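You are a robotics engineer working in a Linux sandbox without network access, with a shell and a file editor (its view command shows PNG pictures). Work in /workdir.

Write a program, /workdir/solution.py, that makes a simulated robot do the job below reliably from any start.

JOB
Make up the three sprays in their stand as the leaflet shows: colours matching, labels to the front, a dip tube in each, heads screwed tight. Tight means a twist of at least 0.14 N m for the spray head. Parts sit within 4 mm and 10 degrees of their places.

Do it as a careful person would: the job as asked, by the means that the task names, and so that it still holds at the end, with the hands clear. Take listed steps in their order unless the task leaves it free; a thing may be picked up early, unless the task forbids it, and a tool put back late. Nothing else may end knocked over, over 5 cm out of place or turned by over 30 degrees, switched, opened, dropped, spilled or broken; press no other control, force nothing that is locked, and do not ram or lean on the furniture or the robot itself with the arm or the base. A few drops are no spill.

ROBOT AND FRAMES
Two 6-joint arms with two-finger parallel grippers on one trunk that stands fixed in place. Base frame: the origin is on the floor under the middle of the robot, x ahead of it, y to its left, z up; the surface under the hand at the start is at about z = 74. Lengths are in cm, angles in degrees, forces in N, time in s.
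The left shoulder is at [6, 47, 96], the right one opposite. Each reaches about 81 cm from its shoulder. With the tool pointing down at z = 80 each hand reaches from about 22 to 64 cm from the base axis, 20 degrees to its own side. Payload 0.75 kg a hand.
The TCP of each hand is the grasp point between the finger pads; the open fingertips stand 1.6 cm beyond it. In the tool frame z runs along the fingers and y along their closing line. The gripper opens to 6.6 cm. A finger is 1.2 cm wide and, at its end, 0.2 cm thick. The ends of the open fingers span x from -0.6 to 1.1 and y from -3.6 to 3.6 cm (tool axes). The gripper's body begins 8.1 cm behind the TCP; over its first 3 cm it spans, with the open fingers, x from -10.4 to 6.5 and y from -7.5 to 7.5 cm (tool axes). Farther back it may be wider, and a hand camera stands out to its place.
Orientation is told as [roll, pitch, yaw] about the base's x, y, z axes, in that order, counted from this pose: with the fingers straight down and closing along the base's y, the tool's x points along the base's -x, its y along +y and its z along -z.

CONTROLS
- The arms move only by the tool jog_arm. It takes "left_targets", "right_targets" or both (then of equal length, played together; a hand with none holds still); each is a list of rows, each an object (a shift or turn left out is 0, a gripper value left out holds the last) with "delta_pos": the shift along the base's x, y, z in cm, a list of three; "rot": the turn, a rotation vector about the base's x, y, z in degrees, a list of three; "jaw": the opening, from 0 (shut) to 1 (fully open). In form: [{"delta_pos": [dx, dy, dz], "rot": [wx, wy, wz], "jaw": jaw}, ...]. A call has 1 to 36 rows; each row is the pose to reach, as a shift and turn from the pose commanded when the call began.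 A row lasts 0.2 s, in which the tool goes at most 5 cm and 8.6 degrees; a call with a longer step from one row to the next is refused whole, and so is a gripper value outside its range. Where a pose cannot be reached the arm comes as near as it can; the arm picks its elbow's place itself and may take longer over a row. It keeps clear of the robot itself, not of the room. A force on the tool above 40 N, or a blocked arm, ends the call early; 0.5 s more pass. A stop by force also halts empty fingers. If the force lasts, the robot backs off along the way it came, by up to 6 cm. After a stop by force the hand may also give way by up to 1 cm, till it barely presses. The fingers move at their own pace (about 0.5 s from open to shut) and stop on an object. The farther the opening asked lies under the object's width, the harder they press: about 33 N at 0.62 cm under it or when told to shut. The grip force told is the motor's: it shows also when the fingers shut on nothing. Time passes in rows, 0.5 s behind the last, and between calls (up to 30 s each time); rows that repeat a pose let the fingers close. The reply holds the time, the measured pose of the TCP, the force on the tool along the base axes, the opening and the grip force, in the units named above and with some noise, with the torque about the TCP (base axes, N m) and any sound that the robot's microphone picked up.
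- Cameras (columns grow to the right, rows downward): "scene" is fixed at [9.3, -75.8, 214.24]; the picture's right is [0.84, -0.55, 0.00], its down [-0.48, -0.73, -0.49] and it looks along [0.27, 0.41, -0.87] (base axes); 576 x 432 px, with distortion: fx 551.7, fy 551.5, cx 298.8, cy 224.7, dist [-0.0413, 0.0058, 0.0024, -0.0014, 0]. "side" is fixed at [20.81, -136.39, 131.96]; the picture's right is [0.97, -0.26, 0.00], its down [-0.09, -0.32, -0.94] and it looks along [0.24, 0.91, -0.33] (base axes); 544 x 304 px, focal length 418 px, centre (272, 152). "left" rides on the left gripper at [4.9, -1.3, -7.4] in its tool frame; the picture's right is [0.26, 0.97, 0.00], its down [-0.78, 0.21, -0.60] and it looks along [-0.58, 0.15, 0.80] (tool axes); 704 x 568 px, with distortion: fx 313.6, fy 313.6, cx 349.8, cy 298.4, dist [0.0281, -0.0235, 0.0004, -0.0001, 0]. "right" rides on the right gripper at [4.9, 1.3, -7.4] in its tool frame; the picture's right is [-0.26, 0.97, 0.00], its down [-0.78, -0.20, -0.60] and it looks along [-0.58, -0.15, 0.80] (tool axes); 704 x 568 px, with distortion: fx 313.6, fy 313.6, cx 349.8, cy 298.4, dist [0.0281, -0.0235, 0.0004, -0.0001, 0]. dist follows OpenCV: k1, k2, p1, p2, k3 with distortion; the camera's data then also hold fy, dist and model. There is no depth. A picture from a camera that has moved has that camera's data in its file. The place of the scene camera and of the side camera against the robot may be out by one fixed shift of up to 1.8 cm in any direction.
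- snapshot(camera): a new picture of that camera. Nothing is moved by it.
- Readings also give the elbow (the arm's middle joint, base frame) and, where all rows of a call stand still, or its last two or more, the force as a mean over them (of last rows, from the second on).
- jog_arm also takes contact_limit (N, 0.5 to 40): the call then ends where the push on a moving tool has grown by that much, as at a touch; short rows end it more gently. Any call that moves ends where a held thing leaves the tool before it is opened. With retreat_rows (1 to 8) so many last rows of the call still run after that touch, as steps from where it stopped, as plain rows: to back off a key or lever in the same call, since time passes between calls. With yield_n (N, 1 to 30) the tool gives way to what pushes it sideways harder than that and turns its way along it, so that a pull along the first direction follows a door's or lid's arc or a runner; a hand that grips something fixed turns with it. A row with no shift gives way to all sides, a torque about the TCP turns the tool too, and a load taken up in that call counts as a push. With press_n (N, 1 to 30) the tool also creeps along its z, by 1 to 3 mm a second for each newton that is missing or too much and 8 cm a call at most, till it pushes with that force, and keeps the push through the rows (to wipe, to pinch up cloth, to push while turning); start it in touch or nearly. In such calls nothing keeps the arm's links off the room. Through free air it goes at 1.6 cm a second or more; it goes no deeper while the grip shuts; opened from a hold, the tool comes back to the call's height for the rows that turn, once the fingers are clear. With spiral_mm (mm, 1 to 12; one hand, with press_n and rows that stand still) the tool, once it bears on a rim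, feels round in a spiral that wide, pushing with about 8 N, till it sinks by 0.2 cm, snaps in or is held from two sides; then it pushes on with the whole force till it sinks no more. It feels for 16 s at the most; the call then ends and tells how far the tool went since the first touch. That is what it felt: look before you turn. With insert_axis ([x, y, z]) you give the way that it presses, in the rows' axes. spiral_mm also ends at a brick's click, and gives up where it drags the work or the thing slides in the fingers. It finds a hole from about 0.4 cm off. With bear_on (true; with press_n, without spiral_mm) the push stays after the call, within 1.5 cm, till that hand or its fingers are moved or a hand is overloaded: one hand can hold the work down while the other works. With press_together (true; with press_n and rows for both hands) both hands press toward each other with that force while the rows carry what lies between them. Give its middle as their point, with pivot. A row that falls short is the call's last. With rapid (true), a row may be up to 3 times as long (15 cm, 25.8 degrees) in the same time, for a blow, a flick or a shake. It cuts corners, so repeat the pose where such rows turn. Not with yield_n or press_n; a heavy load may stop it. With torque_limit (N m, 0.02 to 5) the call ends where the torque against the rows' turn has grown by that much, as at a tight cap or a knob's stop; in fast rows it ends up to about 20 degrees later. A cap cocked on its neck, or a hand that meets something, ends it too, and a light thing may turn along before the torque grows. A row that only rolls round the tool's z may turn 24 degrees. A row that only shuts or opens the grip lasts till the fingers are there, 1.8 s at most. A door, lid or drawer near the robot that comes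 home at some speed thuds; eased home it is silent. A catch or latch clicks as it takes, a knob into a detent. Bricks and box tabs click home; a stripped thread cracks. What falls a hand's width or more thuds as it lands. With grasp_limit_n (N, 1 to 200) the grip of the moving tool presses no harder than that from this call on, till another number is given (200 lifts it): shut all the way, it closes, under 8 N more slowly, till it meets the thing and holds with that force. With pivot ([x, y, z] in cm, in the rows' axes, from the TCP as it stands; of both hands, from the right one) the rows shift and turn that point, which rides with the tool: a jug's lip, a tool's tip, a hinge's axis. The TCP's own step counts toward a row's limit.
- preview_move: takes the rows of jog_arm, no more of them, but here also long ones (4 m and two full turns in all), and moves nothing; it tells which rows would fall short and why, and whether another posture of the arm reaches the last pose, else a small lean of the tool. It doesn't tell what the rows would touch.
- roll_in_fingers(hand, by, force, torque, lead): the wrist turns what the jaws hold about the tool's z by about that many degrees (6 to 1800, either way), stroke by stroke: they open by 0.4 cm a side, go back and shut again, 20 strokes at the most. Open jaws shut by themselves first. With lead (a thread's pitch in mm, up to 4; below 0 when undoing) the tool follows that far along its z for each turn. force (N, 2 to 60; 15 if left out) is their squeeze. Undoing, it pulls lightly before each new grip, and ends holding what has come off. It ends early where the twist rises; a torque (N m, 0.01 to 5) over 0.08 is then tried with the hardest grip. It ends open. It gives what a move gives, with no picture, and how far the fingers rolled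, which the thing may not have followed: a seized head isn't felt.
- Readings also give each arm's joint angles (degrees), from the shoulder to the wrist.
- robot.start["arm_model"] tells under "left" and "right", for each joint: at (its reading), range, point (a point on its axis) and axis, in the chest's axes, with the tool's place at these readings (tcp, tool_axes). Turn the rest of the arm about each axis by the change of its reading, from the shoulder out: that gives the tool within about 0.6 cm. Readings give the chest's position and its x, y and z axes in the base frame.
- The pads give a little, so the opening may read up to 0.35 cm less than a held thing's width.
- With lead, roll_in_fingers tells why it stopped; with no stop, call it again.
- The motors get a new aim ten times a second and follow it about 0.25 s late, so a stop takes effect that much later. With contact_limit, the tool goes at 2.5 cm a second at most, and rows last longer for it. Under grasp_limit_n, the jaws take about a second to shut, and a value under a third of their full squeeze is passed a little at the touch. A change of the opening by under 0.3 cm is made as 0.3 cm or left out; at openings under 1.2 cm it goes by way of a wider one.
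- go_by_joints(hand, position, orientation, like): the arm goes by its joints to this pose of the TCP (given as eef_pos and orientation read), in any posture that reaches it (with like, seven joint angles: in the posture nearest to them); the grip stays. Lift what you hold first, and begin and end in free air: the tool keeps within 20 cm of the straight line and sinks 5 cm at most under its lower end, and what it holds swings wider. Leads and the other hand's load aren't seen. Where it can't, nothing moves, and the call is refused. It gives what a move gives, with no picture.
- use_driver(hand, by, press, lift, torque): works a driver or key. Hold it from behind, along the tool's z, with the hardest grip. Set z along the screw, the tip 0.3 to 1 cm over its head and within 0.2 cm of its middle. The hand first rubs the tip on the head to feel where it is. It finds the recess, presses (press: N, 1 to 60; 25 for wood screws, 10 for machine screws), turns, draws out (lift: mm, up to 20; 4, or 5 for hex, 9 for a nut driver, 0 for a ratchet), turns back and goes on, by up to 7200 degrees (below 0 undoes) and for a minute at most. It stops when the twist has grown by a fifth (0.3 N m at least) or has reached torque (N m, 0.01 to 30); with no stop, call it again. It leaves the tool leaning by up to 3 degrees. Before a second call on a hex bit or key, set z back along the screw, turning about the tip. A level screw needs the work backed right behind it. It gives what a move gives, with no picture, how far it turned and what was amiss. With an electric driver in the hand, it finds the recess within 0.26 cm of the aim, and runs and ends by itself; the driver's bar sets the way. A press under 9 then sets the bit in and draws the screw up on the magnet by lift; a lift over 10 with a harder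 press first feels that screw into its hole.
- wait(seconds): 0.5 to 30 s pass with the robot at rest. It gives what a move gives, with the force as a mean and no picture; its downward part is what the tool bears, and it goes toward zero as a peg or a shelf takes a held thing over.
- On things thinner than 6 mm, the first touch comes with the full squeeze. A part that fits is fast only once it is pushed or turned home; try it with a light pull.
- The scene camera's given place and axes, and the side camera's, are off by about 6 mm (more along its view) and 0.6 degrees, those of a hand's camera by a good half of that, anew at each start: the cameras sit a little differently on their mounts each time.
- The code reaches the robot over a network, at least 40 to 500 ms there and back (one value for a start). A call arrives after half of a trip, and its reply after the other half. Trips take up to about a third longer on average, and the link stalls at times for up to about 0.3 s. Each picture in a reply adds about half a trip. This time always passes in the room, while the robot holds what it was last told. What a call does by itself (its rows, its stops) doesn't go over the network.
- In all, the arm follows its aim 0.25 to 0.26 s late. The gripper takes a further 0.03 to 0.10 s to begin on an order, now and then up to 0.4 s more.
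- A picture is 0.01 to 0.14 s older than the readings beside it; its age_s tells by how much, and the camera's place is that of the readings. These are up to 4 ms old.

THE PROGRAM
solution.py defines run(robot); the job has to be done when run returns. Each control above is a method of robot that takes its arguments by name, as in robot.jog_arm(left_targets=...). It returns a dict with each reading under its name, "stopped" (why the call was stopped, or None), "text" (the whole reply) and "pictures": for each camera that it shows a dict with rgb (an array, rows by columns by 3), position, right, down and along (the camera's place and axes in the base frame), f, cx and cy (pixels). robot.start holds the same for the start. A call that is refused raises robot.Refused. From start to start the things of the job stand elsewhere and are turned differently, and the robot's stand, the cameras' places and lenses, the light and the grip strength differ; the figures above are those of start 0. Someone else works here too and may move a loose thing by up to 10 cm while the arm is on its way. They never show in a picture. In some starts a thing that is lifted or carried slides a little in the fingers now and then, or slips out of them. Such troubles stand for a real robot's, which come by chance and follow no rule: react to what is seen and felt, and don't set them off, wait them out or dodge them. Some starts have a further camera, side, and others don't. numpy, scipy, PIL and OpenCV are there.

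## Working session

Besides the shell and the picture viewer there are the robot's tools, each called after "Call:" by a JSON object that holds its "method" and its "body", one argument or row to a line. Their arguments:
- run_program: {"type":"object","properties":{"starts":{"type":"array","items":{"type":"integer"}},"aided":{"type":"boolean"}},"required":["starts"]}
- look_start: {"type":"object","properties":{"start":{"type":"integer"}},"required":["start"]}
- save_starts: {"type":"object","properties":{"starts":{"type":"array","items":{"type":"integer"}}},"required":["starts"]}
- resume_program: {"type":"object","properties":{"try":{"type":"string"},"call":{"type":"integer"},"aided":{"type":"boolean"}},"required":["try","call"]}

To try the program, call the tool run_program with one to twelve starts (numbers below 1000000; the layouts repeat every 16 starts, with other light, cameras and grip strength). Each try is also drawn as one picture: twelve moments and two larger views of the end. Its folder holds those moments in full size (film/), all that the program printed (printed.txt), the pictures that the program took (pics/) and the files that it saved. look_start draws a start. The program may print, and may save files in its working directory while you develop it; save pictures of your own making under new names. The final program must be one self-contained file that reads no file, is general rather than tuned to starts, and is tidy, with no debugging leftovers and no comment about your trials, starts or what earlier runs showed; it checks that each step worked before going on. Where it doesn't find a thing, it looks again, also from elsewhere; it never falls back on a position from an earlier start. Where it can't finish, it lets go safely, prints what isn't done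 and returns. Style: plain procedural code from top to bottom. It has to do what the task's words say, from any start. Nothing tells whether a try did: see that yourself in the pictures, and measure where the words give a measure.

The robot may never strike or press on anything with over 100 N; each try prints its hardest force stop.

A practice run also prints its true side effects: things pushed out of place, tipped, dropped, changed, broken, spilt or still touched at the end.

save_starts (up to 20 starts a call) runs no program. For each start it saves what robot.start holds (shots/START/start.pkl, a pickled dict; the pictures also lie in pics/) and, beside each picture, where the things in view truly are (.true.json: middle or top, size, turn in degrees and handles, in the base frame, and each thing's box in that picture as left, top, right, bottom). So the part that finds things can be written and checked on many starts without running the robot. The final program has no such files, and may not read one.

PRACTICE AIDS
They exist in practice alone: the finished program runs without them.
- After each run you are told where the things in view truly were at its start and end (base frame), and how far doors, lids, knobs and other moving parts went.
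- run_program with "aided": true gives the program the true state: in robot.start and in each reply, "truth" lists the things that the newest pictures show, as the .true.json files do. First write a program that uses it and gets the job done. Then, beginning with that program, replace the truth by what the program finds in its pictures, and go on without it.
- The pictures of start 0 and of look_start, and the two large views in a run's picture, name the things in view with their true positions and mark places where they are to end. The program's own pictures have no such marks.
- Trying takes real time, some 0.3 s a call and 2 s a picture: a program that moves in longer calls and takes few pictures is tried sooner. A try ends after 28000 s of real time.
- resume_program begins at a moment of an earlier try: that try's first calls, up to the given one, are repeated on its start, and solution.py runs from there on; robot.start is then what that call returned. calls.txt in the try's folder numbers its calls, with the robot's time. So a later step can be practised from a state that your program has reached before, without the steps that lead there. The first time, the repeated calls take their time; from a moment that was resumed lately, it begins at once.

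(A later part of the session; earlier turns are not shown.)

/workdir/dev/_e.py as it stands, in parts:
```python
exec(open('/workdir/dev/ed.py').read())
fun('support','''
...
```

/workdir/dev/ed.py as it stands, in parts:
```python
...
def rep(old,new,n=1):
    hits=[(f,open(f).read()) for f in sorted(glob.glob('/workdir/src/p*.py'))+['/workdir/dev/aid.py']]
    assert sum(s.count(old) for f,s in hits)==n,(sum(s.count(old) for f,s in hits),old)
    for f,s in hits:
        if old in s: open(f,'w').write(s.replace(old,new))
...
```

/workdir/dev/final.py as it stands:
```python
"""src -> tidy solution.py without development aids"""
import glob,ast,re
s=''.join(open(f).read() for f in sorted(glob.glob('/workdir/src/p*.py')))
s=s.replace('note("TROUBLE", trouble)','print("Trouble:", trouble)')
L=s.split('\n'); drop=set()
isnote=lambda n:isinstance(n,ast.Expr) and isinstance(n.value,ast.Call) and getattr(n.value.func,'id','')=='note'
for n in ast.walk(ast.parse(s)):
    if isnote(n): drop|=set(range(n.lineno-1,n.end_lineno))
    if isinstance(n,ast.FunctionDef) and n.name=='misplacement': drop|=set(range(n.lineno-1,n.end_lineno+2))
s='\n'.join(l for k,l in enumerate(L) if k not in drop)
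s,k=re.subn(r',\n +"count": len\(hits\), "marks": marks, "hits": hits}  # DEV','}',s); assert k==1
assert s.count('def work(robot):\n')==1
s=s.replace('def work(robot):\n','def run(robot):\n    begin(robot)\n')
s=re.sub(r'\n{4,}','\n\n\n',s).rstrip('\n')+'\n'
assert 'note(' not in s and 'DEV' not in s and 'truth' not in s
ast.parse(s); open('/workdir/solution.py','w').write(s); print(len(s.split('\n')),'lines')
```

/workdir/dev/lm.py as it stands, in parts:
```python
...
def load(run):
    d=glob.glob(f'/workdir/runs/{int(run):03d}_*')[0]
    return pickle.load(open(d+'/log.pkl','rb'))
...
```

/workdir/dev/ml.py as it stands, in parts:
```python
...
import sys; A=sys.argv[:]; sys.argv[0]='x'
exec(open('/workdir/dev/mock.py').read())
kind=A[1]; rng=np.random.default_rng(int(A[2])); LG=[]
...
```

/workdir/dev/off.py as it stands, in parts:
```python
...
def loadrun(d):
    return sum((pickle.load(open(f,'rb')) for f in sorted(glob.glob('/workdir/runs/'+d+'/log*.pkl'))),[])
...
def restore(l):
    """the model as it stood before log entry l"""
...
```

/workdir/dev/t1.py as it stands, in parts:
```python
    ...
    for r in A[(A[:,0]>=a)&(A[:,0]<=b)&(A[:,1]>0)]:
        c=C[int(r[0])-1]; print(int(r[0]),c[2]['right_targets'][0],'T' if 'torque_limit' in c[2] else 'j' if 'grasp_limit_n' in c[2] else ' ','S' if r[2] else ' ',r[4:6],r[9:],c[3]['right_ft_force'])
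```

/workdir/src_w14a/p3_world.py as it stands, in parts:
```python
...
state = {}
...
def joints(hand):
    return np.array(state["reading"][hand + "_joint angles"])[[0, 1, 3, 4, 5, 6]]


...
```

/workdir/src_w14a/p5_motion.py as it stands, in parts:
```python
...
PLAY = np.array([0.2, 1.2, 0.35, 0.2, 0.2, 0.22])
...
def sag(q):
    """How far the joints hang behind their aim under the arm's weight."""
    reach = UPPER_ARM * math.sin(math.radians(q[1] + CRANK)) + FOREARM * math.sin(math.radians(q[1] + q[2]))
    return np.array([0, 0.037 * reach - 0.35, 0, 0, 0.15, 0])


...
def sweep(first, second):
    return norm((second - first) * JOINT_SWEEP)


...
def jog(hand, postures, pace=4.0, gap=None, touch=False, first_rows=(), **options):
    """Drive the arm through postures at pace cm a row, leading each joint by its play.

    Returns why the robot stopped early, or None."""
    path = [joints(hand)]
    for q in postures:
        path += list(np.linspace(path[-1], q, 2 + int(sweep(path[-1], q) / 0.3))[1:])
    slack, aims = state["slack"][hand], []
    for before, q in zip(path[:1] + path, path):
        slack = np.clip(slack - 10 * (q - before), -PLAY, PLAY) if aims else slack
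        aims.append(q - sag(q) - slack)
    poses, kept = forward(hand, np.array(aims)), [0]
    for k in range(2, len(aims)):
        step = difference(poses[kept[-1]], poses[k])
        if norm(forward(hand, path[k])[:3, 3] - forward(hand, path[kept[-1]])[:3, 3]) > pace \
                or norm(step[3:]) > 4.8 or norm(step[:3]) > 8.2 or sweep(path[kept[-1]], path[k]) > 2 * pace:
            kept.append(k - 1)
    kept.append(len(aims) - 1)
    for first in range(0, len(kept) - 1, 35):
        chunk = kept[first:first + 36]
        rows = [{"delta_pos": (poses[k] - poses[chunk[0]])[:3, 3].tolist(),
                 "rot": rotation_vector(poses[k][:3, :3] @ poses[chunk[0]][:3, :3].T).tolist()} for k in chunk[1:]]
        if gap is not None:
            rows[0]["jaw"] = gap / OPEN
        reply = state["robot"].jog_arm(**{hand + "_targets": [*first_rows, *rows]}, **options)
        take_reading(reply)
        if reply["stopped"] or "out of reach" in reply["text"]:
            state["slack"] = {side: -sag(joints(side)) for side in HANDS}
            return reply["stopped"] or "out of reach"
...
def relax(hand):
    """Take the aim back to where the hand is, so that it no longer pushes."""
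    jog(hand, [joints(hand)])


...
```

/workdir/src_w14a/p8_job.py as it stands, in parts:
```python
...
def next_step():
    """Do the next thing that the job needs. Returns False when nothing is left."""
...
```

```bash
cd /workdir && for d in $(ls runs | grep -E '^02[2-8]_'); do s=${d#*start}; [ -f runs/$d/notes.txt ] && grep -E " pull | pulled | aside" runs/$d/notes.txt | sed "s/^/L$(printf %02d $((s%16))) $d /" ; done | sort -s -k1,1 | cut -c1-170 | awk '{k=$1; if(k!=p){n=0; last=""}; p=k; if($2!=last){n++; last=$2}; if(n<=2) print}' | head -190
```

```text
L00 022_start96 c27 t35 pull right 0 7 [ 45.35 -13.24] to [ 39.01 -11.51] yaw -58 cost 5.3 left 0.0 tilt 22
L00 022_start96 c35 t78 pulled [-1.59  1.44  0.  ] [15.8, 5.5, -7.1] 5.04 None
L00 022_start96 c36 t80 pulled [-0.01  0.2   0.  ] [5.0, -9.4, -5.0] 5.04 None
L00 023_start112 c27 t39 pull right 0 7 [ 45.38 -13.1 ] to [ 39.05 -11.38] yaw -58 cost 5.4 left 0.0 tilt 22
L00 023_start112 c40 t83 pulled [-1.69  1.42  0.  ] [16.8, 4.9, -5.8] 5.02 None
L00 023_start112 c41 t86 pulled [ 0.01 -0.02  0.  ] [4.9, -10.4, -2.0] 4.99 None
L01 023_start113 c27 t37 pull right 1 9 [51.22 -7.51] to [35.22 -7.51] yaw -96 cost 13.6 left 0.0 tilt 22
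L01 023_start113 c36 t79 pulled [-1.79  0.85 -0.  ] [19.9, 7.6, -9.3] 4.95 None
L01 023_start113 c37 t81 pulled [-0.46  0.25 -0.  ] [20.4, 2.4, -7.2] 4.95 None
L01 023_start113 c43 t89 pull right 1 4 [35.57 -7.38] to [ 32.57 -12.57] yaw -98 cost 4.9 left 0.1 tilt 0
L01 023_start113 c51 t103 pulled [-0.34 -0.67 -0.  ] [14.4, 20.7, -2.0] 4.95 None
L01 024_start129 c27 t37 pull right 1 9 [51.33 -7.54] to [35.33 -7.54] yaw -96 cost 13.6 left 0.0 tilt 22
L01 024_start129 c38 t85 pulled [-2.02  1.08 -0.  ] [23.6, 6.6, -5.0] 4.94 None
L01 024_start129 c39 t87 pulled [ 0.01  0.27 -0.  ] [18.4, 2.7, -5.7] 4.94 None
L01 024_start129 c45 t95 pull right 1 4 [34.9  -7.35] to [ 31.9  -12.55] yaw -99 cost 4.5 left 0.0 tilt 0
L01 024_start129 c53 t109 pulled [-0.27 -0.81 -0.  ] [12.4, 19.8, -10.8] 4.93 None
L01 024_start129 c54 t110 pulled [ 0.11  0.04 -0.  ] [10.5, 20.3, -10.8] 4.94 None
L02 023_start114 c81 t137 pull right 0 8 [ 42.3  -18.37] to [ 35.41 -19.37] yaw -50 cost 10.3 left 0.0 tilt 8
L02 023_start114 c91 t156 pulled [-0.82  0.83  0.  ] [13.6, 4.1, -8.8] 5.05 None
L02 023_start114 c92 t158 pulled [ 0.39 -0.07  0.  ] [5.4, -4.1, -8.4] 5.05 None
L02 023_start114 c98 t164 pull right 1 4 [ 34.03 -20.08] to [ 32.48 -14.29] yaw -56 cost 4.5 left 0.0 tilt 0
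L02 023_start114 c110 t179 pulled [-0.57  2.11  0.  ] [-1.3, -19.7, 1.0] 4.95 None
L02 023_start114 c111 t182 pulled [ 0.18 -0.29  0.  ] [-1.4, -15.1, 0.1] 4.95 None
L02 024_start130 c27 t45 pull right 0 8 [ 42.33 -18.44] to [ 35.45 -19.45] yaw -50 cost 10.4 left 0.0 tilt 8
L02 024_start130 c35 t93 pulled [-0.79  0.84  0.  ] [15.0, 4.3, -13.1] 5.03 None
L02 024_start130 c36 t95 pulled [0.17 0.12 0.  ] [0.5, -9.7, -13.9] 5.03 None
L02 024_start130 c42 t103 pull right 1 4 [ 34.2  -20.24] to [ 32.65 -14.44] yaw -56 cost 4.5 left 0.0 tilt 0
L02 024_start130 c50 t118 pulled [-0.55  1.67  0.  ] [-2.1, -16.0, -6.8] 4.95 None
L02 024_start130 c51 t120 pulled [ 0.1  -0.29  0.  ] [-2.4, -16.5, -3.4] 4.95 None
L03 022_start99 c27 t36 pull right 1 11 [50.38 -2.66] to [ 33.06 -12.66] yaw -87 cost 10.5 left 0.0 tilt 30
L03 022_start99 c38 t88 pulled [-1.41  0.09 -0.  ] [18.5, 8.2, -9.7] 4.98 None
L03 022_start99 c39 t90 pulled [-0.2   0.28 -0.  ] [18.4, 2.8, -6.0] 4.96 None
L03 023_start115 c27 t36 pull right 1 11 [50.53 -2.73] to [ 33.21 -12.73] yaw -87 cost 10.5 left 0.0 tilt 30
L03 023_start115 c41 t85 pulled [-1.37  0.05 -0.  ] [18.4, 8.3, -8.4] 5.0 None
L03 023_start115 c42 t87 pulled [-0.22  0.34 -0.  ] [15.8, 3.3, -9.2] 4.97 None
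L04 022_start100 c27 t45 pull left 0 6 [54.18  9.39] to [46.39  4.59] yaw 23 cost 59.8 left 10.3 tilt 8
L04 022_start100 c36 t95 pulled [-2.34 -1.87  0.  ] [0.4, 24.1, -2.6] 5.02 None
L04 022_start100 c37 t98 pulled [-0.06  0.08  0.  ] [0.8, 23.3, -0.1] 4.95 None
L04 022_start100 c43 t107 pull right 0 8 [46.99  5.15] to [46.37 -3.64] yaw 58 cost 46.3 left 6.0 tilt 15
L04 022_start100 c52 t136 pulled [ 0.26 -0.31  0.  ] [14.6, 16.8, -16.5] 4.95 None
L04 022_start100 c58 t143 pull right 2 8 [46.79 -3.39] to [41.35  1.68] yaw 92 cost 47.7 left 6.0 tilt 45
L04 022_start100 c90 t205 pull right 0 3 [46.89 -3.26] to [44.78 -6.65] yaw 57 cost 45.7 left 6.2 tilt 0
L04 022_start100 c98 t223 pulled [-0.31 -0.56 -0.  ] [16.8, 19.9, -4.9] 4.92 None
L04 022_start100 c104 t230 pull right 2 10 [45.33 -5.84] to [38.08  1.56] yaw 101 cost 40.3 left 6.2 tilt 30
L04 022_start100 c112 t254 pulled [-3.51  2.2   0.  ] [-7.0, -27.7, -0.5] 5.18 None
L04 022_start100 c113 t260 pulled [ 2.67 -1.49  0.  ] [-12.5, -32.2, -8.2] 4.92 None
L04 022_start100 c114 t262 pulled [ 2.   -1.47 -0.  ] [-12.1, -7.2, -8.1] 4.95 None
L04 022_start100 c115 t264 pulled [0.18 0.1  0.  ] [2.5, 16.7, -11.1] 4.95 None
L04 022_start100 c121 t274 pull right 0 5 [37.78  0.43] to [36.09 -6.33] yaw 88 cost 30.5 left 6.6 tilt 0
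L04 022_start100 c129 t297 pulled [ 0.49 -0.75  0.  ] [10.1, 19.1, -13.3] 4.92 None
L04 022_start100 c130 t298 pulled [ 0.19 -0.15  0.  ] [5.9, 17.8, -13.0] 4.92 None
L04 023_start116 c27 t36 pull left 0 5 [54.24  9.21] to [47.04  6.31] yaw 17 cost 60.6 left 10.6 tilt 8
L04 023_start116 c40 t83 pulled [-2.03 -1.23 -0.  ] [12.1, 1.8, -4.6] 4.94 None
L04 023_start116 c41 t85 pulled [-1.09 -0.68 -0.  ] [12.5, 10.7, -2.0] 4.94 None
L04 023_start116 c42 t87 pulled [0.12 0.01 0.  ] [5.9, 21.3, 9.0] 4.93 None
L04 023_start116 c48 t94 pull right 0 9 [47.5   6.97] to [47.04 -2.68] yaw 58 cost 50.1 left 7.1 tilt 22
L04 023_start116 c59 t121 pulled [ 0.2  -0.21  0.  ] [13.1, 15.1, -19.1] 4.94 None
L04 023_start116 c65 t127 pull right 0 5 [47.56 -2.38] to [43.31 -9.14] yaw 57 cost 46.7 left 10.7 tilt 0
L04 023_start116 c73 t140 pulled [-0.13 -0.71 -0.  ] [14.9, 19.6, -5.3] 4.93 None
L04 023_start116 c79 t146 pull right 2 5 [43.94 -7.63] to [41.85 -3.51] yaw 77 cost 44.5 left 6.4 tilt 30
L04 023_start116 c88 t164 pulled [-2.38  2.55  0.  ] [-11.1, -30.7, 6.5] 5.1 None
L04 023_start116 c89 t167 pulled [-0.66  0.26  0.  ] [-7.0, -33.8, 6.7] 4.94 None
L04 023_start116 c95 t175 pull left 2 5 [41.43 -3.82] to [37.83 -2.15] yaw 95 cost 36.3 left 6.4 tilt 15
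L04 023_start116 c108 t200 pulled [-0.19 -0.27  0.  ] [14.5, -14.0, -10.2] 4.98 None
L04 023_start116 c114 t207 pull right 1 3 [37.44 -2.18] to [35.44 -5.65] yaw 92 cost 30.3 left 6.6 tilt 8
L04 023_start116 c123 t229 pulled [-0.22 -0.54  0.  ] [14.6, 21.8, -10.5] 4.93 None
L05 022_start101 c27 t37 pull right 1 9 [48.42 -4.1 ] to [ 34.57 -12.1 ] yaw -82 cost 8.6 left 0.0 tilt 30
L05 022_start101 c37 t83 pulled [-1.45  0.16 -0.  ] [20.4, 9.3, -7.9] 5.01 None
L05 022_start101 c38 t85 pulled [-0.44  0.32 -0.  ] [19.8, 4.0, -7.3] 4.98 None
L05 023_start117 c27 t40 pull right 1 9 [48.23 -3.94] to [ 34.38 -11.94] yaw -82 cost 8.5 left 0.0 tilt 30
L05 023_start117 c47 t96 pulled [-1.27  0.13 -0.  ] [20.5, 9.2, -9.9] 4.93 None
L05 023_start117 c48 t98 pulled [-0.27  0.29 -0.  ] [20.1, 6.0, -11.4] 4.93 None
L06 022_start102 c103 t173 pull right 1 8 [43.98 -8.11] to [ 30.45 -11.74] yaw -93 cost 6.6 left 0.0 tilt 8
L06 022_start102 c112 t196 pulled [-1.28 -0.05 -0.  ] [17.6, 10.6, -9.7] 4.95 None
L06 022_start102 c113 t198 pulled [-0.14  0.23 -0.  ] [19.3, 9.0, -7.9] 4.93 None
L06 023_start118 c104 t191 pull right 1 8 [44.02 -8.15] to [ 30.5  -11.77] yaw -93 cost 6.6 left 0.0 tilt 8
L06 023_start118 c114 t217 pulled [-1.94  0.42 -0.  ] [21.4, 6.4, -7.5] 4.99 None
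L06 023_start118 c115 t220 pulled [ 0.08  0.25 -0.  ] [18.1, 3.3, -8.0] 4.97 None
L07 023_start119 c81 t166 pull right 0 5 [ 40.5  -12.43] to [ 36.52 -11.6 ] yaw -68 cost 4.2 left 0.0 tilt 15
L07 023_start119 c89 t186 pulled [-1.16  1.07  0.  ] [15.3, 8.6, -5.6] 4.99 None
L07 023_start119 c90 t189 pulled [0.49 0.16 0.  ] [-3.5, -14.4, -6.5] 4.95 None
L07 024_start135 c27 t37 pull right 0 8 [ 40.49 -12.58] to [ 33.72 -13.79] yaw -52 cost 4.9 left 0.0 tilt 15
L07 024_start135 c36 t83 pulled [-1.19  0.78  0.  ] [13.3, 6.1, -12.5] 5.05 None
L07 024_start135 c37 t84 pulled [0.31 0.16 0.  ] [3.4, -8.0, -15.4] 5.05 None
L08 022_start104 c27 t38 pull left 0 9 [51.03 -4.51] to [42.55 -4.94] yaw -41 cost 13.5 left 0.0 tilt 8
L08 022_start104 c38 t90 pulled [-0.66 -0.27  0.  ] [10.8, -9.4, -16.5] 5.05 None
L08 022_start104 c44 t96 pull right 1 3 [42.32 -5.56] to [40.32 -9.02] yaw -46 cost 4.7 left 0.0 tilt 0
L08 022_start104 c58 t119 pulled [-0.13 -0.76 -0.  ] [14.6, 21.5, -8.2] 4.93 None
L08 023_start120 c27 t37 pull left 0 9 [51.2  -4.71] to [42.75 -5.18] yaw -42 cost 14.6 left 0.1 tilt 8
L08 023_start120 c38 t85 pulled [-0.6  -0.48  0.  ] [13.9, -14.8, -11.1] 5.05 None
L08 023_start120 c44 t90 pull right 1 3 [42.49 -5.83] to [41.45 -9.69] yaw -47 cost 4.7 left 0.0 tilt 0
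L08 023_start120 c58 t112 pulled [ 0.19 -1.05 -0.  ] [14.7, 23.2, -7.4] 4.92 None
L08 023_start120 c59 t113 pulled [ 0.43 -0.35 -0.  ] [11.2, 23.6, -8.4] 4.92 None
L09 022_start105 c27 t34 pull right 2 5 [ 42.99 -25.02] to [ 39.39 -19.43] yaw 138 cost 36.1 left 8.0 tilt 0
L09 022_start105 c38 t79 pulled [-0.85  1.27  0.  ] [0.1, -14.6, 0.2] 4.98 None
L09 022_start105 c39 t81 pulled [ 0.18 -0.68  0.  ] [-0.8, -9.7, -12.8] 4.94 None
L09 022_start105 c154 t266 pull right 1 6 [ 39.7  -19.42] to [39.7  -9.42] yaw 137 cost 5.6 left 0.0 tilt 8
L09 022_start105 c172 t287 pulled [-0.36  8.89  0.  ] [7.8, 8.6, 2.6] 5.0 stopped in row 7 (right hand): the force on the tool passed its limit at 40 N (the readings are 
L09 022_start105 c178 t294 pull right 2 6 [ 40.25 -18.43] to [ 37.75 -10.43] yaw 120 cost 4.3 left 0.0 tilt 8
L09 022_start105 c190 t310 pulled [-1.53  1.82  0.  ] [-3.9, -27.5, 6.9] 4.96 None
L09 022_start105 c191 t312 pulled [-0.83  0.02  0.  ] [2.6, -18.0, 0.0] 4.94 None
L09 022_start105 c192 t314 pulled [ 0.3  -0.28  0.  ] [18.1, 10.2, -10.0] 4.94 None
L09 023_start121 c27 t38 pull right 2 5 [ 43.01 -24.89] to [ 39.41 -19.3 ] yaw 138 cost 35.6 left 7.9 tilt 0
L09 023_start121 c39 t85 pulled [-0.58  1.42  0.  ] [0.3, -15.5, 0.1] 4.99 None
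L09 023_start121 c40 t87 pulled [-0.08 -0.05  0.  ] [-0.5, -16.0, -0.1] 4.96 None
L09 023_start121 c46 t93 pull right 0 7 [ 40.39 -20.18] to [ 43.66 -15.37] yaw 170 cost 35.7 left 6.3 tilt 15
L09 023_start121 c54 t117 pulled [0.1  0.98 0.  ] [-13.2, -13.6, 2.8] 5.04 None
L09 023_start121 c55 t118 pulled [-0.22  0.08  0.  ] [-14.1, -15.4, -2.6] 5.02 None
L09 023_start121 c93 t185 pull right 2 3 [ 44.09 -14.57] to [ 41.58 -15.69] yaw 174 cost 34.3 left 6.2 tilt 0
L09 023_start121 c102 t215 pulled [-0.55  0.27  0.  ] [15.3, 12.7, -12.9] 4.93 None
L09 023_start121 c108 t222 pull right 2 3 [ 42.35 -16.23] to [ 40.93 -14.21] yaw 163 cost 30.8 left 6.8 tilt 0
L09 023_start121 c121 t248 pulled [-0.49  0.98  0.  ] [0.1, -14.0, -2.9] 4.99 None
L09 023_start121 c122 t250 pulled [-0.12 -0.03  0.  ] [1.2, -12.9, -5.1] 4.94 None
L09 023_start121 c159 t302 pull right 2 5 [ 41.3  -14.18] to [ 41.56 -10.15] yaw 143 cost 8.0 left 1.0 tilt 0
L09 023_start121 c175 t336 pulled [-0.04  0.7   0.  ] [-7.1, -18.0, -0.4] 4.98 None
L10 022_start106 c63 t130 pull left 0 9 [50.07 -0.64] to [41.76 -1.28] yaw -43 cost 14.0 left 0.0 tilt 8
L10 022_start106 c72 t158 pulled [-0.15 -0.26  0.  ] [12.4, -14.8, -14.8] 5.05 None
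L10 022_start106 c78 t165 pull right 1 5 [41.18 -1.89] to [43.25 -9.62] yaw -49 cost 11.5 left 1.2 tilt 8
L10 022_start106 c87 t192 pulled [ 1.28 -2.   -0.  ] [7.8, 23.9, -1.5] 4.96 None
L10 022_start106 c88 t194 pulled [0.07 0.06 0.  ] [4.3, 20.2, -2.6] 4.96 None
L10 023_start122 c67 t130 pull left 0 9 [50.06 -0.65] to [41.74 -1.28] yaw -43 cost 13.9 left 0.0 tilt 15
L10 023_start122 c77 t158 pulled [-0.21 -0.33  0.  ] [11.7, -12.7, -7.9] 5.06 None
L10 023_start122 c83 t164 pull right 2 5 [41.2  -1.79] to [44.51 -8.57] yaw -57 cost 11.7 left 0.0 tilt 0
L10 023_start122 c92 t186 pulled [ 1.59 -2.06  0.  ] [7.4, 20.1, -4.3] 4.93 None
L10 023_start122 c93 t188 pulled [-0.19  0.35  0.  ] [-12.2, 3.1, -4.7] 4.95 None
L10 023_start122 c99 t195 pull left 0 3 [43.57 -8.19] to [41.7  -8.84] yaw -44 cost 4.2 left 0.2 tilt 8
L10 023_start122 c112 t220 pulled [-1.23 -0.68  0.  ] [-1.1, 16.0, -0.4] 5.02 None
L10 023_start122 c113 t221 pulled [0.33 0.03 0.  ] [13.9, -14.1, -10.0] 4.95 None
L11 022_start107 c108 t191 pull right 0 10 [46.61 -5.65] to [ 35.93 -19.52] yaw 50 cost 11.1 left 0.0 tilt 0
L11 022_start107 c116 t211 pulled [-0.73 -0.95 -0.  ] [13.8, 16.2, -8.3] 4.94 None
L11 022_start107 c117 t213 pulled [ 0.04  0.13 -0.  ] [15.0, 16.3, -11.7] 4.94 None
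L11 022_start107 c123 t219 pull right 2 8 [ 35.93 -19.6 ] to [ 32.12 -12.2 ] yaw 85 cost 4.8 left 0.0 tilt 8
L11 022_start107 c136 t241 pulled [-1.47  1.77  0.  ] [-7.8, -28.2, 1.6] 5.0 None
L11 022_start107 c137 t244 pulled [-0.19  0.06  0.  ] [-5.7, -26.6, 0.5] 4.94 None
L11 022_start107 c143 t252 pull right 0 3 [32.28 -9.52] to [ 30.65 -12.55] yaw 77 cost 3.5 left 0.0 tilt 0
L11 022_start107 c152 t268 pulled [-0.19 -0.52 -0.  ] [11.2, 16.5, -9.0] 4.94 None
L11 023_start123 c27 t37 pull right 0 10 [46.57 -5.68] to [ 35.9  -19.55] yaw 50 cost 11.1 left 0.0 tilt 0
L11 023_start123 c40 t85 pulled [-0.89 -1.13 -0.  ] [14.7, 17.6, -8.7] 4.94 None
L11 023_start123 c41 t87 pulled [-0.14 -0.06 -0.  ] [14.3, 18.1, -5.4] 4.92 None
L11 023_start123 c47 t93 pull right 2 8 [ 38.14 -16.9 ] to [ 32.64 -12.39] yaw 88 cost 4.8 left 0.0 tilt 8
L11 023_start123 c55 t108 pulled [-0.44  1.12  0.  ] [7.7, 2.6, -4.2] 5.12 None
L11 023_start123 c56 t110 pulled [-0.29  0.57  0.  ] [-8.3, -28.7, 2.5] 5.04 None
L12 022_start108 c27 t38 pull right 1 10 [47.61 -6.77] to [29.61 -6.77] yaw -94 cost 12.5 left 0.0 tilt 15
L12 022_start108 c36 t85 pulled [-1.76  0.77 -0.  ] [18.2, 5.8, -1.2] 4.96 None
L12 022_start108 c37 t87 pulled [-0.11  0.27 -0.  ] [18.5, -0.2, -1.2] 4.95 None
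L12 022_start108 c43 t95 pull right 2 3 [29.21 -6.9 ] to [ 29.01 -10.88] yaw -95 cost 3.5 left 0.0 tilt 0
L12 022_start108 c51 t109 pulled [ 0.23 -0.45 -0.  ] [7.1, 16.1, -9.6] 4.93 None
L12 024_start124 c27 t36 pull right 1 8 [47.47 -6.96] to [33.47 -6.96] yaw -94 cost 12.5 left 0.0 tilt 15
L12 024_start124 c35 t82 pulled [-1.78  1.02 -0.  ] [21.3, 6.8, -1.1] 4.95 None
L12 024_start124 c36 t84 pulled [-0.48  0.56 -0.  ] [19.8, -3.6, 0.6] 4.97 None
L12 024_start124 c42 t91 pull right 1 4 [33.76 -7.28] to [ 28.56 -10.28] yaw -96 cost 4.5 left 0.0 tilt 0
L12 024_start124 c50 t104 pulled [-1.4  -0.07 -0.  ] [17.2, 14.2, -8.1] 4.97 None
L12 024_start124 c51 t106 pulled [-0.24  0.34 -0.  ] [19.2, 11.7, -7.3] 4.95 None
L13 024_start125 c27 t36 pull right 1 8 [42.38 -6.42] to [ 28.86 -10.04] yaw -95 cost 7.4 left 0.2 tilt 8
L13 024_start125 c37 t83 pulled [-1.43  0.35 -0.  ] [18.2, 10.2, -5.3] 5.07 None
L13 024_start125 c38 t85 pulled [-0.09  0.24 -0.  ] [15.8, 2.0, 0.0] 5.07 None
L13 025_start141 c27 t46 pull right 1 8 [42.43 -6.24] to [28.9  -9.86] yaw -95 cost 8.1 left 0.4 tilt 8
L13 025_start141 c61 t141 pull left 0 5 [36.62 -8.3 ] to [33.04 -9.74] yaw -71 cost 4.4 left 0.0 tilt 0
L13 025_start141 c74 t168 pulled [-0.72 -0.93  0.  ] [11.4, -8.8, -10.3] 5.06 None
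L13 025_start141 c75 t170 pulled [ 0.74 -0.05  0.  ] [-8.2, 25.0, -2.7] 4.95 None
L14 022_start110 c27 t35 pull right 0 7 [46.09 -1.99] to [34.31 -3.13] yaw 8 cost 13.3 left 0.0 tilt 8
L14 022_start110 c36 t82 pulled [-1.68  0.53  0.  ] [17.4, 13.5, -6.6] 4.98 None
L14 022_start110 c37 t84 pulled [ 0.08 -0.01  0.  ] [14.0, 8.3, -1.6] 4.94 None
L14 022_start110 c43 t91 pull right 2 8 [37.42 -2.61] to [38.8  -9.71] yaw -30 cost 6.9 left 0.1 tilt 30
L14 022_start110 c55 t112 pulled [ 1.35 -0.99  0.  ] [1.4, 15.8, -6.9] 5.05 None
L14 022_start110 c56 t114 pulled [ 0.22 -0.08  0.  ] [-11.6, 1.3, -5.5] 5.05 None
L14 024_start126 c27 t39 pull right 0 6 [46.1 -1.9] to [37.77  0.08] yaw -2 cost 15.2 left 0.0 tilt 8
L14 024_start126 c36 t87 pulled [-1.97  0.76  0.  ] [10.4, 1.7, -3.8] 5.02 None
L14 024_start126 c37 t89 pulled [-0.05 -0.17  0.  ] [14.3, 8.6, 0.9] 4.97 None
L14 024_start126 c43 t96 pull right 2 9 [38.26  0.43] to [41.   -8.55] yaw -41 cost 9.1 left 0.0 tilt 30
L14 024_start126 c52 t115 pulled [ 1.63 -1.86  0.  ] [0.8, 14.6, -8.7] 5.09 None
L14 024_start126 c53 t117 pulled [0.12 0.01 0.  ] [0.4, 15.8, -5.5] 5.04 None
L15 022_start111 c27 t34 pull right 1 8 [41.99 -7.41] to [ 28.46 -11.03] yaw -97 cost 6.6 left 0.0 tilt 8
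L15 022_start111 c42 t84 pulled [-1.47  0.22 -0.  ] [18.0, 9.5, -7.9] 4.97 None
L15 022_start111 c43 t85 pulled [-0.01  0.34 -0.  ] [17.4, 6.9, -6.1] 4.96 None
L15 024_start127 c27 t35 pull right 1 8 [42.02 -7.61] to [ 28.5  -11.23] yaw -97 cost 6.6 left 0.0 tilt 8
L15 024_start127 c36 t79 pulled [-1.93  0.33 -0.  ] [21.1, 10.5, -8.0] 5.02 None
L15 024_start127 c37 t82 pulled [ 0.15  0.17 -0.  ] [19.0, 4.6, -11.2] 4.99 None
```

```bash
cd /workdir && cat dev/mock.py; sed -n 125,160p src/p8_job.py
```

```text
exec(open('/workdir/dev/off.py').read())
def setq(h,q):
    r=dict(state['reading']); r[h+'_joint angles']=[q[0],q[1],0,*q[2:]]; take_reading(r)
def jog(hand,postures,pace=4.,gap=None,touch=False,first_rows=(),**o):
    P_=[joints(hand),*postures]; state['reading']=dict(state['reading']); state['reading']['time_s']+=.8+.2*sum(sweep(a,b) for a,b in zip(P_,P_[1:]))/pace/1.5
    if gap: state['reading'][hand+'_finger_gap']=gap
    if 'torque_limit' in o:
        n=held(hand); r0=wrist_room(hand,joints(hand))
        for q in postures:
            setq(hand,q)
            if nodes[n]['way']>0 and nodes[n]['turned']-wrist_room(hand,q)+r0>=735: return 'torque'
    setq(hand,postures[-1])
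def set_fingers(hand,gap,force=200):
    state['reading']=dict(state['reading']); state['reading']['time_s']+=2
    if gap==0:
        n=sys._getframe(1).f_locals['name']; gap=HOLDS[nodes[n]['hold']]['width']
    state['reading'][hand+'_finger_gap']=gap
def look(h):
    state['reading']=dict(state['reading']); state['reading']['time_s']+=1.2; state['looks']+=1
    for n in things():
        if 'front' in nodes[n] and sys._getframe(1).f_code.co_name=='read_front': nodes[n]['front']+=1
    v=dict(hand=h,camera=h+' camera',lens=np.array([[313.6,0,349.8],[0,313.6,298.4],[0,0,1]]),image=np.zeros((568,704,1),np.uint8))
    def cnt(n): return len(outline(v,nodes[n]['parts'],inv(world(v['camera']))@world(n),screens(v,[n]))['slope'])
    class Lazy(dict):
        def __missing__(s,n): s[n]=dict(sound=True,missed=0) if cnt(n)>=12 else None; return s[n]
    return Lazy()
def note(*a):
    if a[0] in('carry','pull','TROUBLE'): print('  t%.0f'%state['reading']['time_s'],*a)
if sys.argv[0].endswith('mock.py'):
  for k in map(int,sys.argv[1:]):
    restore(pickle.load(open('/workdir/dev/w_%d.pkl'%k,'rb'))); state['looks']=0; state['setbacks']=0; t0=time.time()
    print('== layout',k,'stand',world('stand')[:2,3],'%.0f'%heading(world('stand')[:3,0]),'over %.1f'%overreach(*stand_place()))
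    try:
        for i in range(60):
            if not next_step(): break
    except Trouble as e: print('  TROUBLE',e); print(traceback.format_exc(limit=-4))
    print('  done t%.0f looks %d cpu %.0f over %.1f'%(state['reading']['time_s'],state['looks'],time.time()-t0,overreach(*stand_place())))
    if not seen(look(hand), "stand"):
        raise Trouble("the stand is not where it was pulled to")


def draw_stand_closer():
    """Make one pull, or clear a bottle out of the stand's way. Returns whether anything could be done."""
    plan = plan_pull()
    if in_hand():
        return plan["path"] is not None and set_aside(in_hand()[0])
    loose = [name for name in things("bottle") if not nodes[name]["parent"]]
    loose.sort(key=lambda name: abs(flat(middle(name)) - stand_place()[0]))
    for names in [[name] for name in loose] + [loose] if plan["left"] > 1 else []:
        memory = remember()
        for name in names:
            nodes[name]["found"] = False
        without = plan_pull()
        recall(memory)
        if without["cost"] < plan["cost"] - 5 and without["path"] is not None:
            poses = np.array([*without["path"], stand_poses(*without["end"])])
            swept = flat(poses[:, None, :3, 3]) + flat(poses[:, None, :3, 0]) * FOOTPRINT
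            leg = plan_aside(names[0], swept.ravel())
            if leg[0] < LAST_RESORT:
                carry(names[0], leg)
                return True
    if plan["path"] is not None:
        note("pull", plan["hand"], plan["pocket"], len(plan["path"]), plan["path"][0][:2, 3], "to", plan["path"][-1][:2, 3],
             "yaw %.0f cost %.1f left %.1f tilt %.0f" % (heading(plan["path"][-1][:3, 0]), plan["cost"], plan["left"], lean(-plan["grip"][:3, 2])))
        pull(plan["hand"], plan["grip"], plan["pocket"], plan["path"])
    return plan["path"] is not None


# ---------------------------------------------------------------- the job

def read_front(name):
    """Look at a face of a bottle or of the stand until it is clear which one is its front."""
    for _ in range(3):
```

```bash
cd /workdir && cat dev/ed.py && cat > /tmp/e.py <<'E'
exec(open('/workdir/dev/ed.py').read())
rep('''    path = [joints(hand)]
    for q in postures:
        path += list(np.linspace(path[-1], q, 2 + int(sweep(path[-1], q) / 0.3))[1:])
    slack, aims = state["slack"][hand], []
    for before, q in zip(path[:1] + path, path):
        slack = np.clip(slack - 10 * (q - before), -PLAY, PLAY) if aims else slack
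        aims.append(q - sag(q) - slack)
''','''    # After a touch the aim may lie more than a row's length beyond the hand, so it comes back in small steps.
    path, slack = [joints(hand)] * 12, np.clip(state["slack"][hand], -PLAY, PLAY)
    aims = list(path[0] - sag(path[0]) - np.linspace(state["slack"][hand], slack, len(path)))
    for goal in postures:
        for q in np.linspace(path[-1], goal, 2 + int(sweep(path[-1], goal) / 0.3))[1:]:
            slack = np.clip(slack - 10 * (q - path[-1]), -PLAY, PLAY)
            path.append(q)
            aims.append(q - sag(q) - slack)
''')
rep('''[loose] if plan["left"] > 1 else []:''','''[loose] if plan["left"] > 1 or plan["cost"] > 16 else []:''')
E
python3 /tmp/e.py && cat > /tmp/t.py <<'E'
import sys
exec(open('/workdir/dev/off.py').read())
L=loadrun('030_start214'); C=pickle.load(open('/workdir/runs/030_start214/calls.pkl','rb'))
restore(L[9]); restore(L[-1]); state['reading']=C[34][3]
class R:
    n=0
    def jog_arm(s,**a):
        for r in a['right_targets']: print(np.round(r['delta_pos'],2),np.round(r['rot'],2))
        return dict(state['reading'],stopped=None,text='')
state['robot']=R(); relax('right'); print(state['slack']); relax('right')
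exec(open('/workdir/dev/mock.py').read().replace("sys.argv[0].endswith('mock.py')","0"))
restore(L[8]); state['looks']=0
for i in range(8):
    if not next_step(): break
E
python3 /tmp/t.py
```

```text
import glob
def rep(old,new,n=1):
    hits=[(f,open(f).read()) for f in sorted(glob.glob('/workdir/src/p*.py'))+['/workdir/dev/aid.py']]
    assert sum(s.count(old) for f,s in hits)==n,(sum(s.count(old) for f,s in hits),old)
    for f,s in hits:
        if old in s: open(f,'w').write(s.replace(old,new))
def fun(name,new):
    """replace a whole top-level function"""
    import re
    for f in sorted(glob.glob('/workdir/src/p*.py')):
        s=open(f).read(); m=re.search(r'^def %s\(.*?(?=\n\n\n|\n*\Z)'%name,s,re.S|re.M)
        if m: open(f,'w').write(s[:m.start()]+new.strip('\n')+s[m.end():]); return
    assert 0,name
[-2.46  3.86 -0.09] [0.41 0.81 3.8 ]
[-4.    5.97 -0.13] [0.61 1.29 5.97]
{'left': array([ 0.2 ,  1.2 , -0.35, -0.2 ,  0.2 ,  0.22]), 'right': array([ 0.2 , -0.56,  0.35,  0.2 ,  0.2 ,  0.22])}
[0. 0. 0.] [0. 0. 0.]
  t79 carry blue bottle right bottle to None [ 52. -34.] cost 21.1 tilt 75
  t112 pull right 1 8 [44.29 -8.12] to [ 30.76 -11.74] yaw -94 cost 6.6 left 0.0 tilt 8
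  t138 carry pink bottle left bottle to None [44. -2.] cost 7.8 tilt -22
  t171 carry pink bottle right bottle to stand [11.2  0. ] cost 1.0 tilt 8
  t213 carry green bottle left bottle to stand [0. 0.] cost 3.9 tilt 22
  t254 carry blue bottle right bottle to stand [-11.2   0. ] cost 0.0 tilt 0
  t292 carry dip tube 3 left tube to blue bottle [0. 0.] cost 7.8 tilt -15
  t330 carry dip tube 3 right tube to pink bottle [0. 0.] cost 1.0 tilt 8
```

```bash
cd /workdir && python3 dev/final.py && cp solution.py final_c.py && python3 dev/lefts.py 029_start216 029_start218 029_start219; cat dev/lefts.py; df -h /workdir | tail -1
```

```text
2066 lines
"""the left hand's last pictures (it watches the heads go on)"""
import sys,glob,cv2,numpy as np
rows=[]
for r in sys.argv[1:]:
    F=sorted(glob.glob('/workdir/runs/%s/pics/*_left.png'%r),key=lambda f:int(f.split('/')[-1].split('_')[0]))
    N=[int(f.split('/')[-1].split('_')[0]) for f in F]
    G=[f for f,n,m in zip(F,N,N[1:]+[9999]) if m-n>30]
    rows.append(np.hstack([cv2.putText(cv2.resize(cv2.imread(f),(480,387)),r[9:]+' '+f.split('/')[-1],(5,20),0,.6,(0,255,255),2) for f in G[-4:]]))
cv2.imwrite('/workdir/m.png',np.vstack(rows))
/dev/vda        252G   19G   63G  24% /
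```

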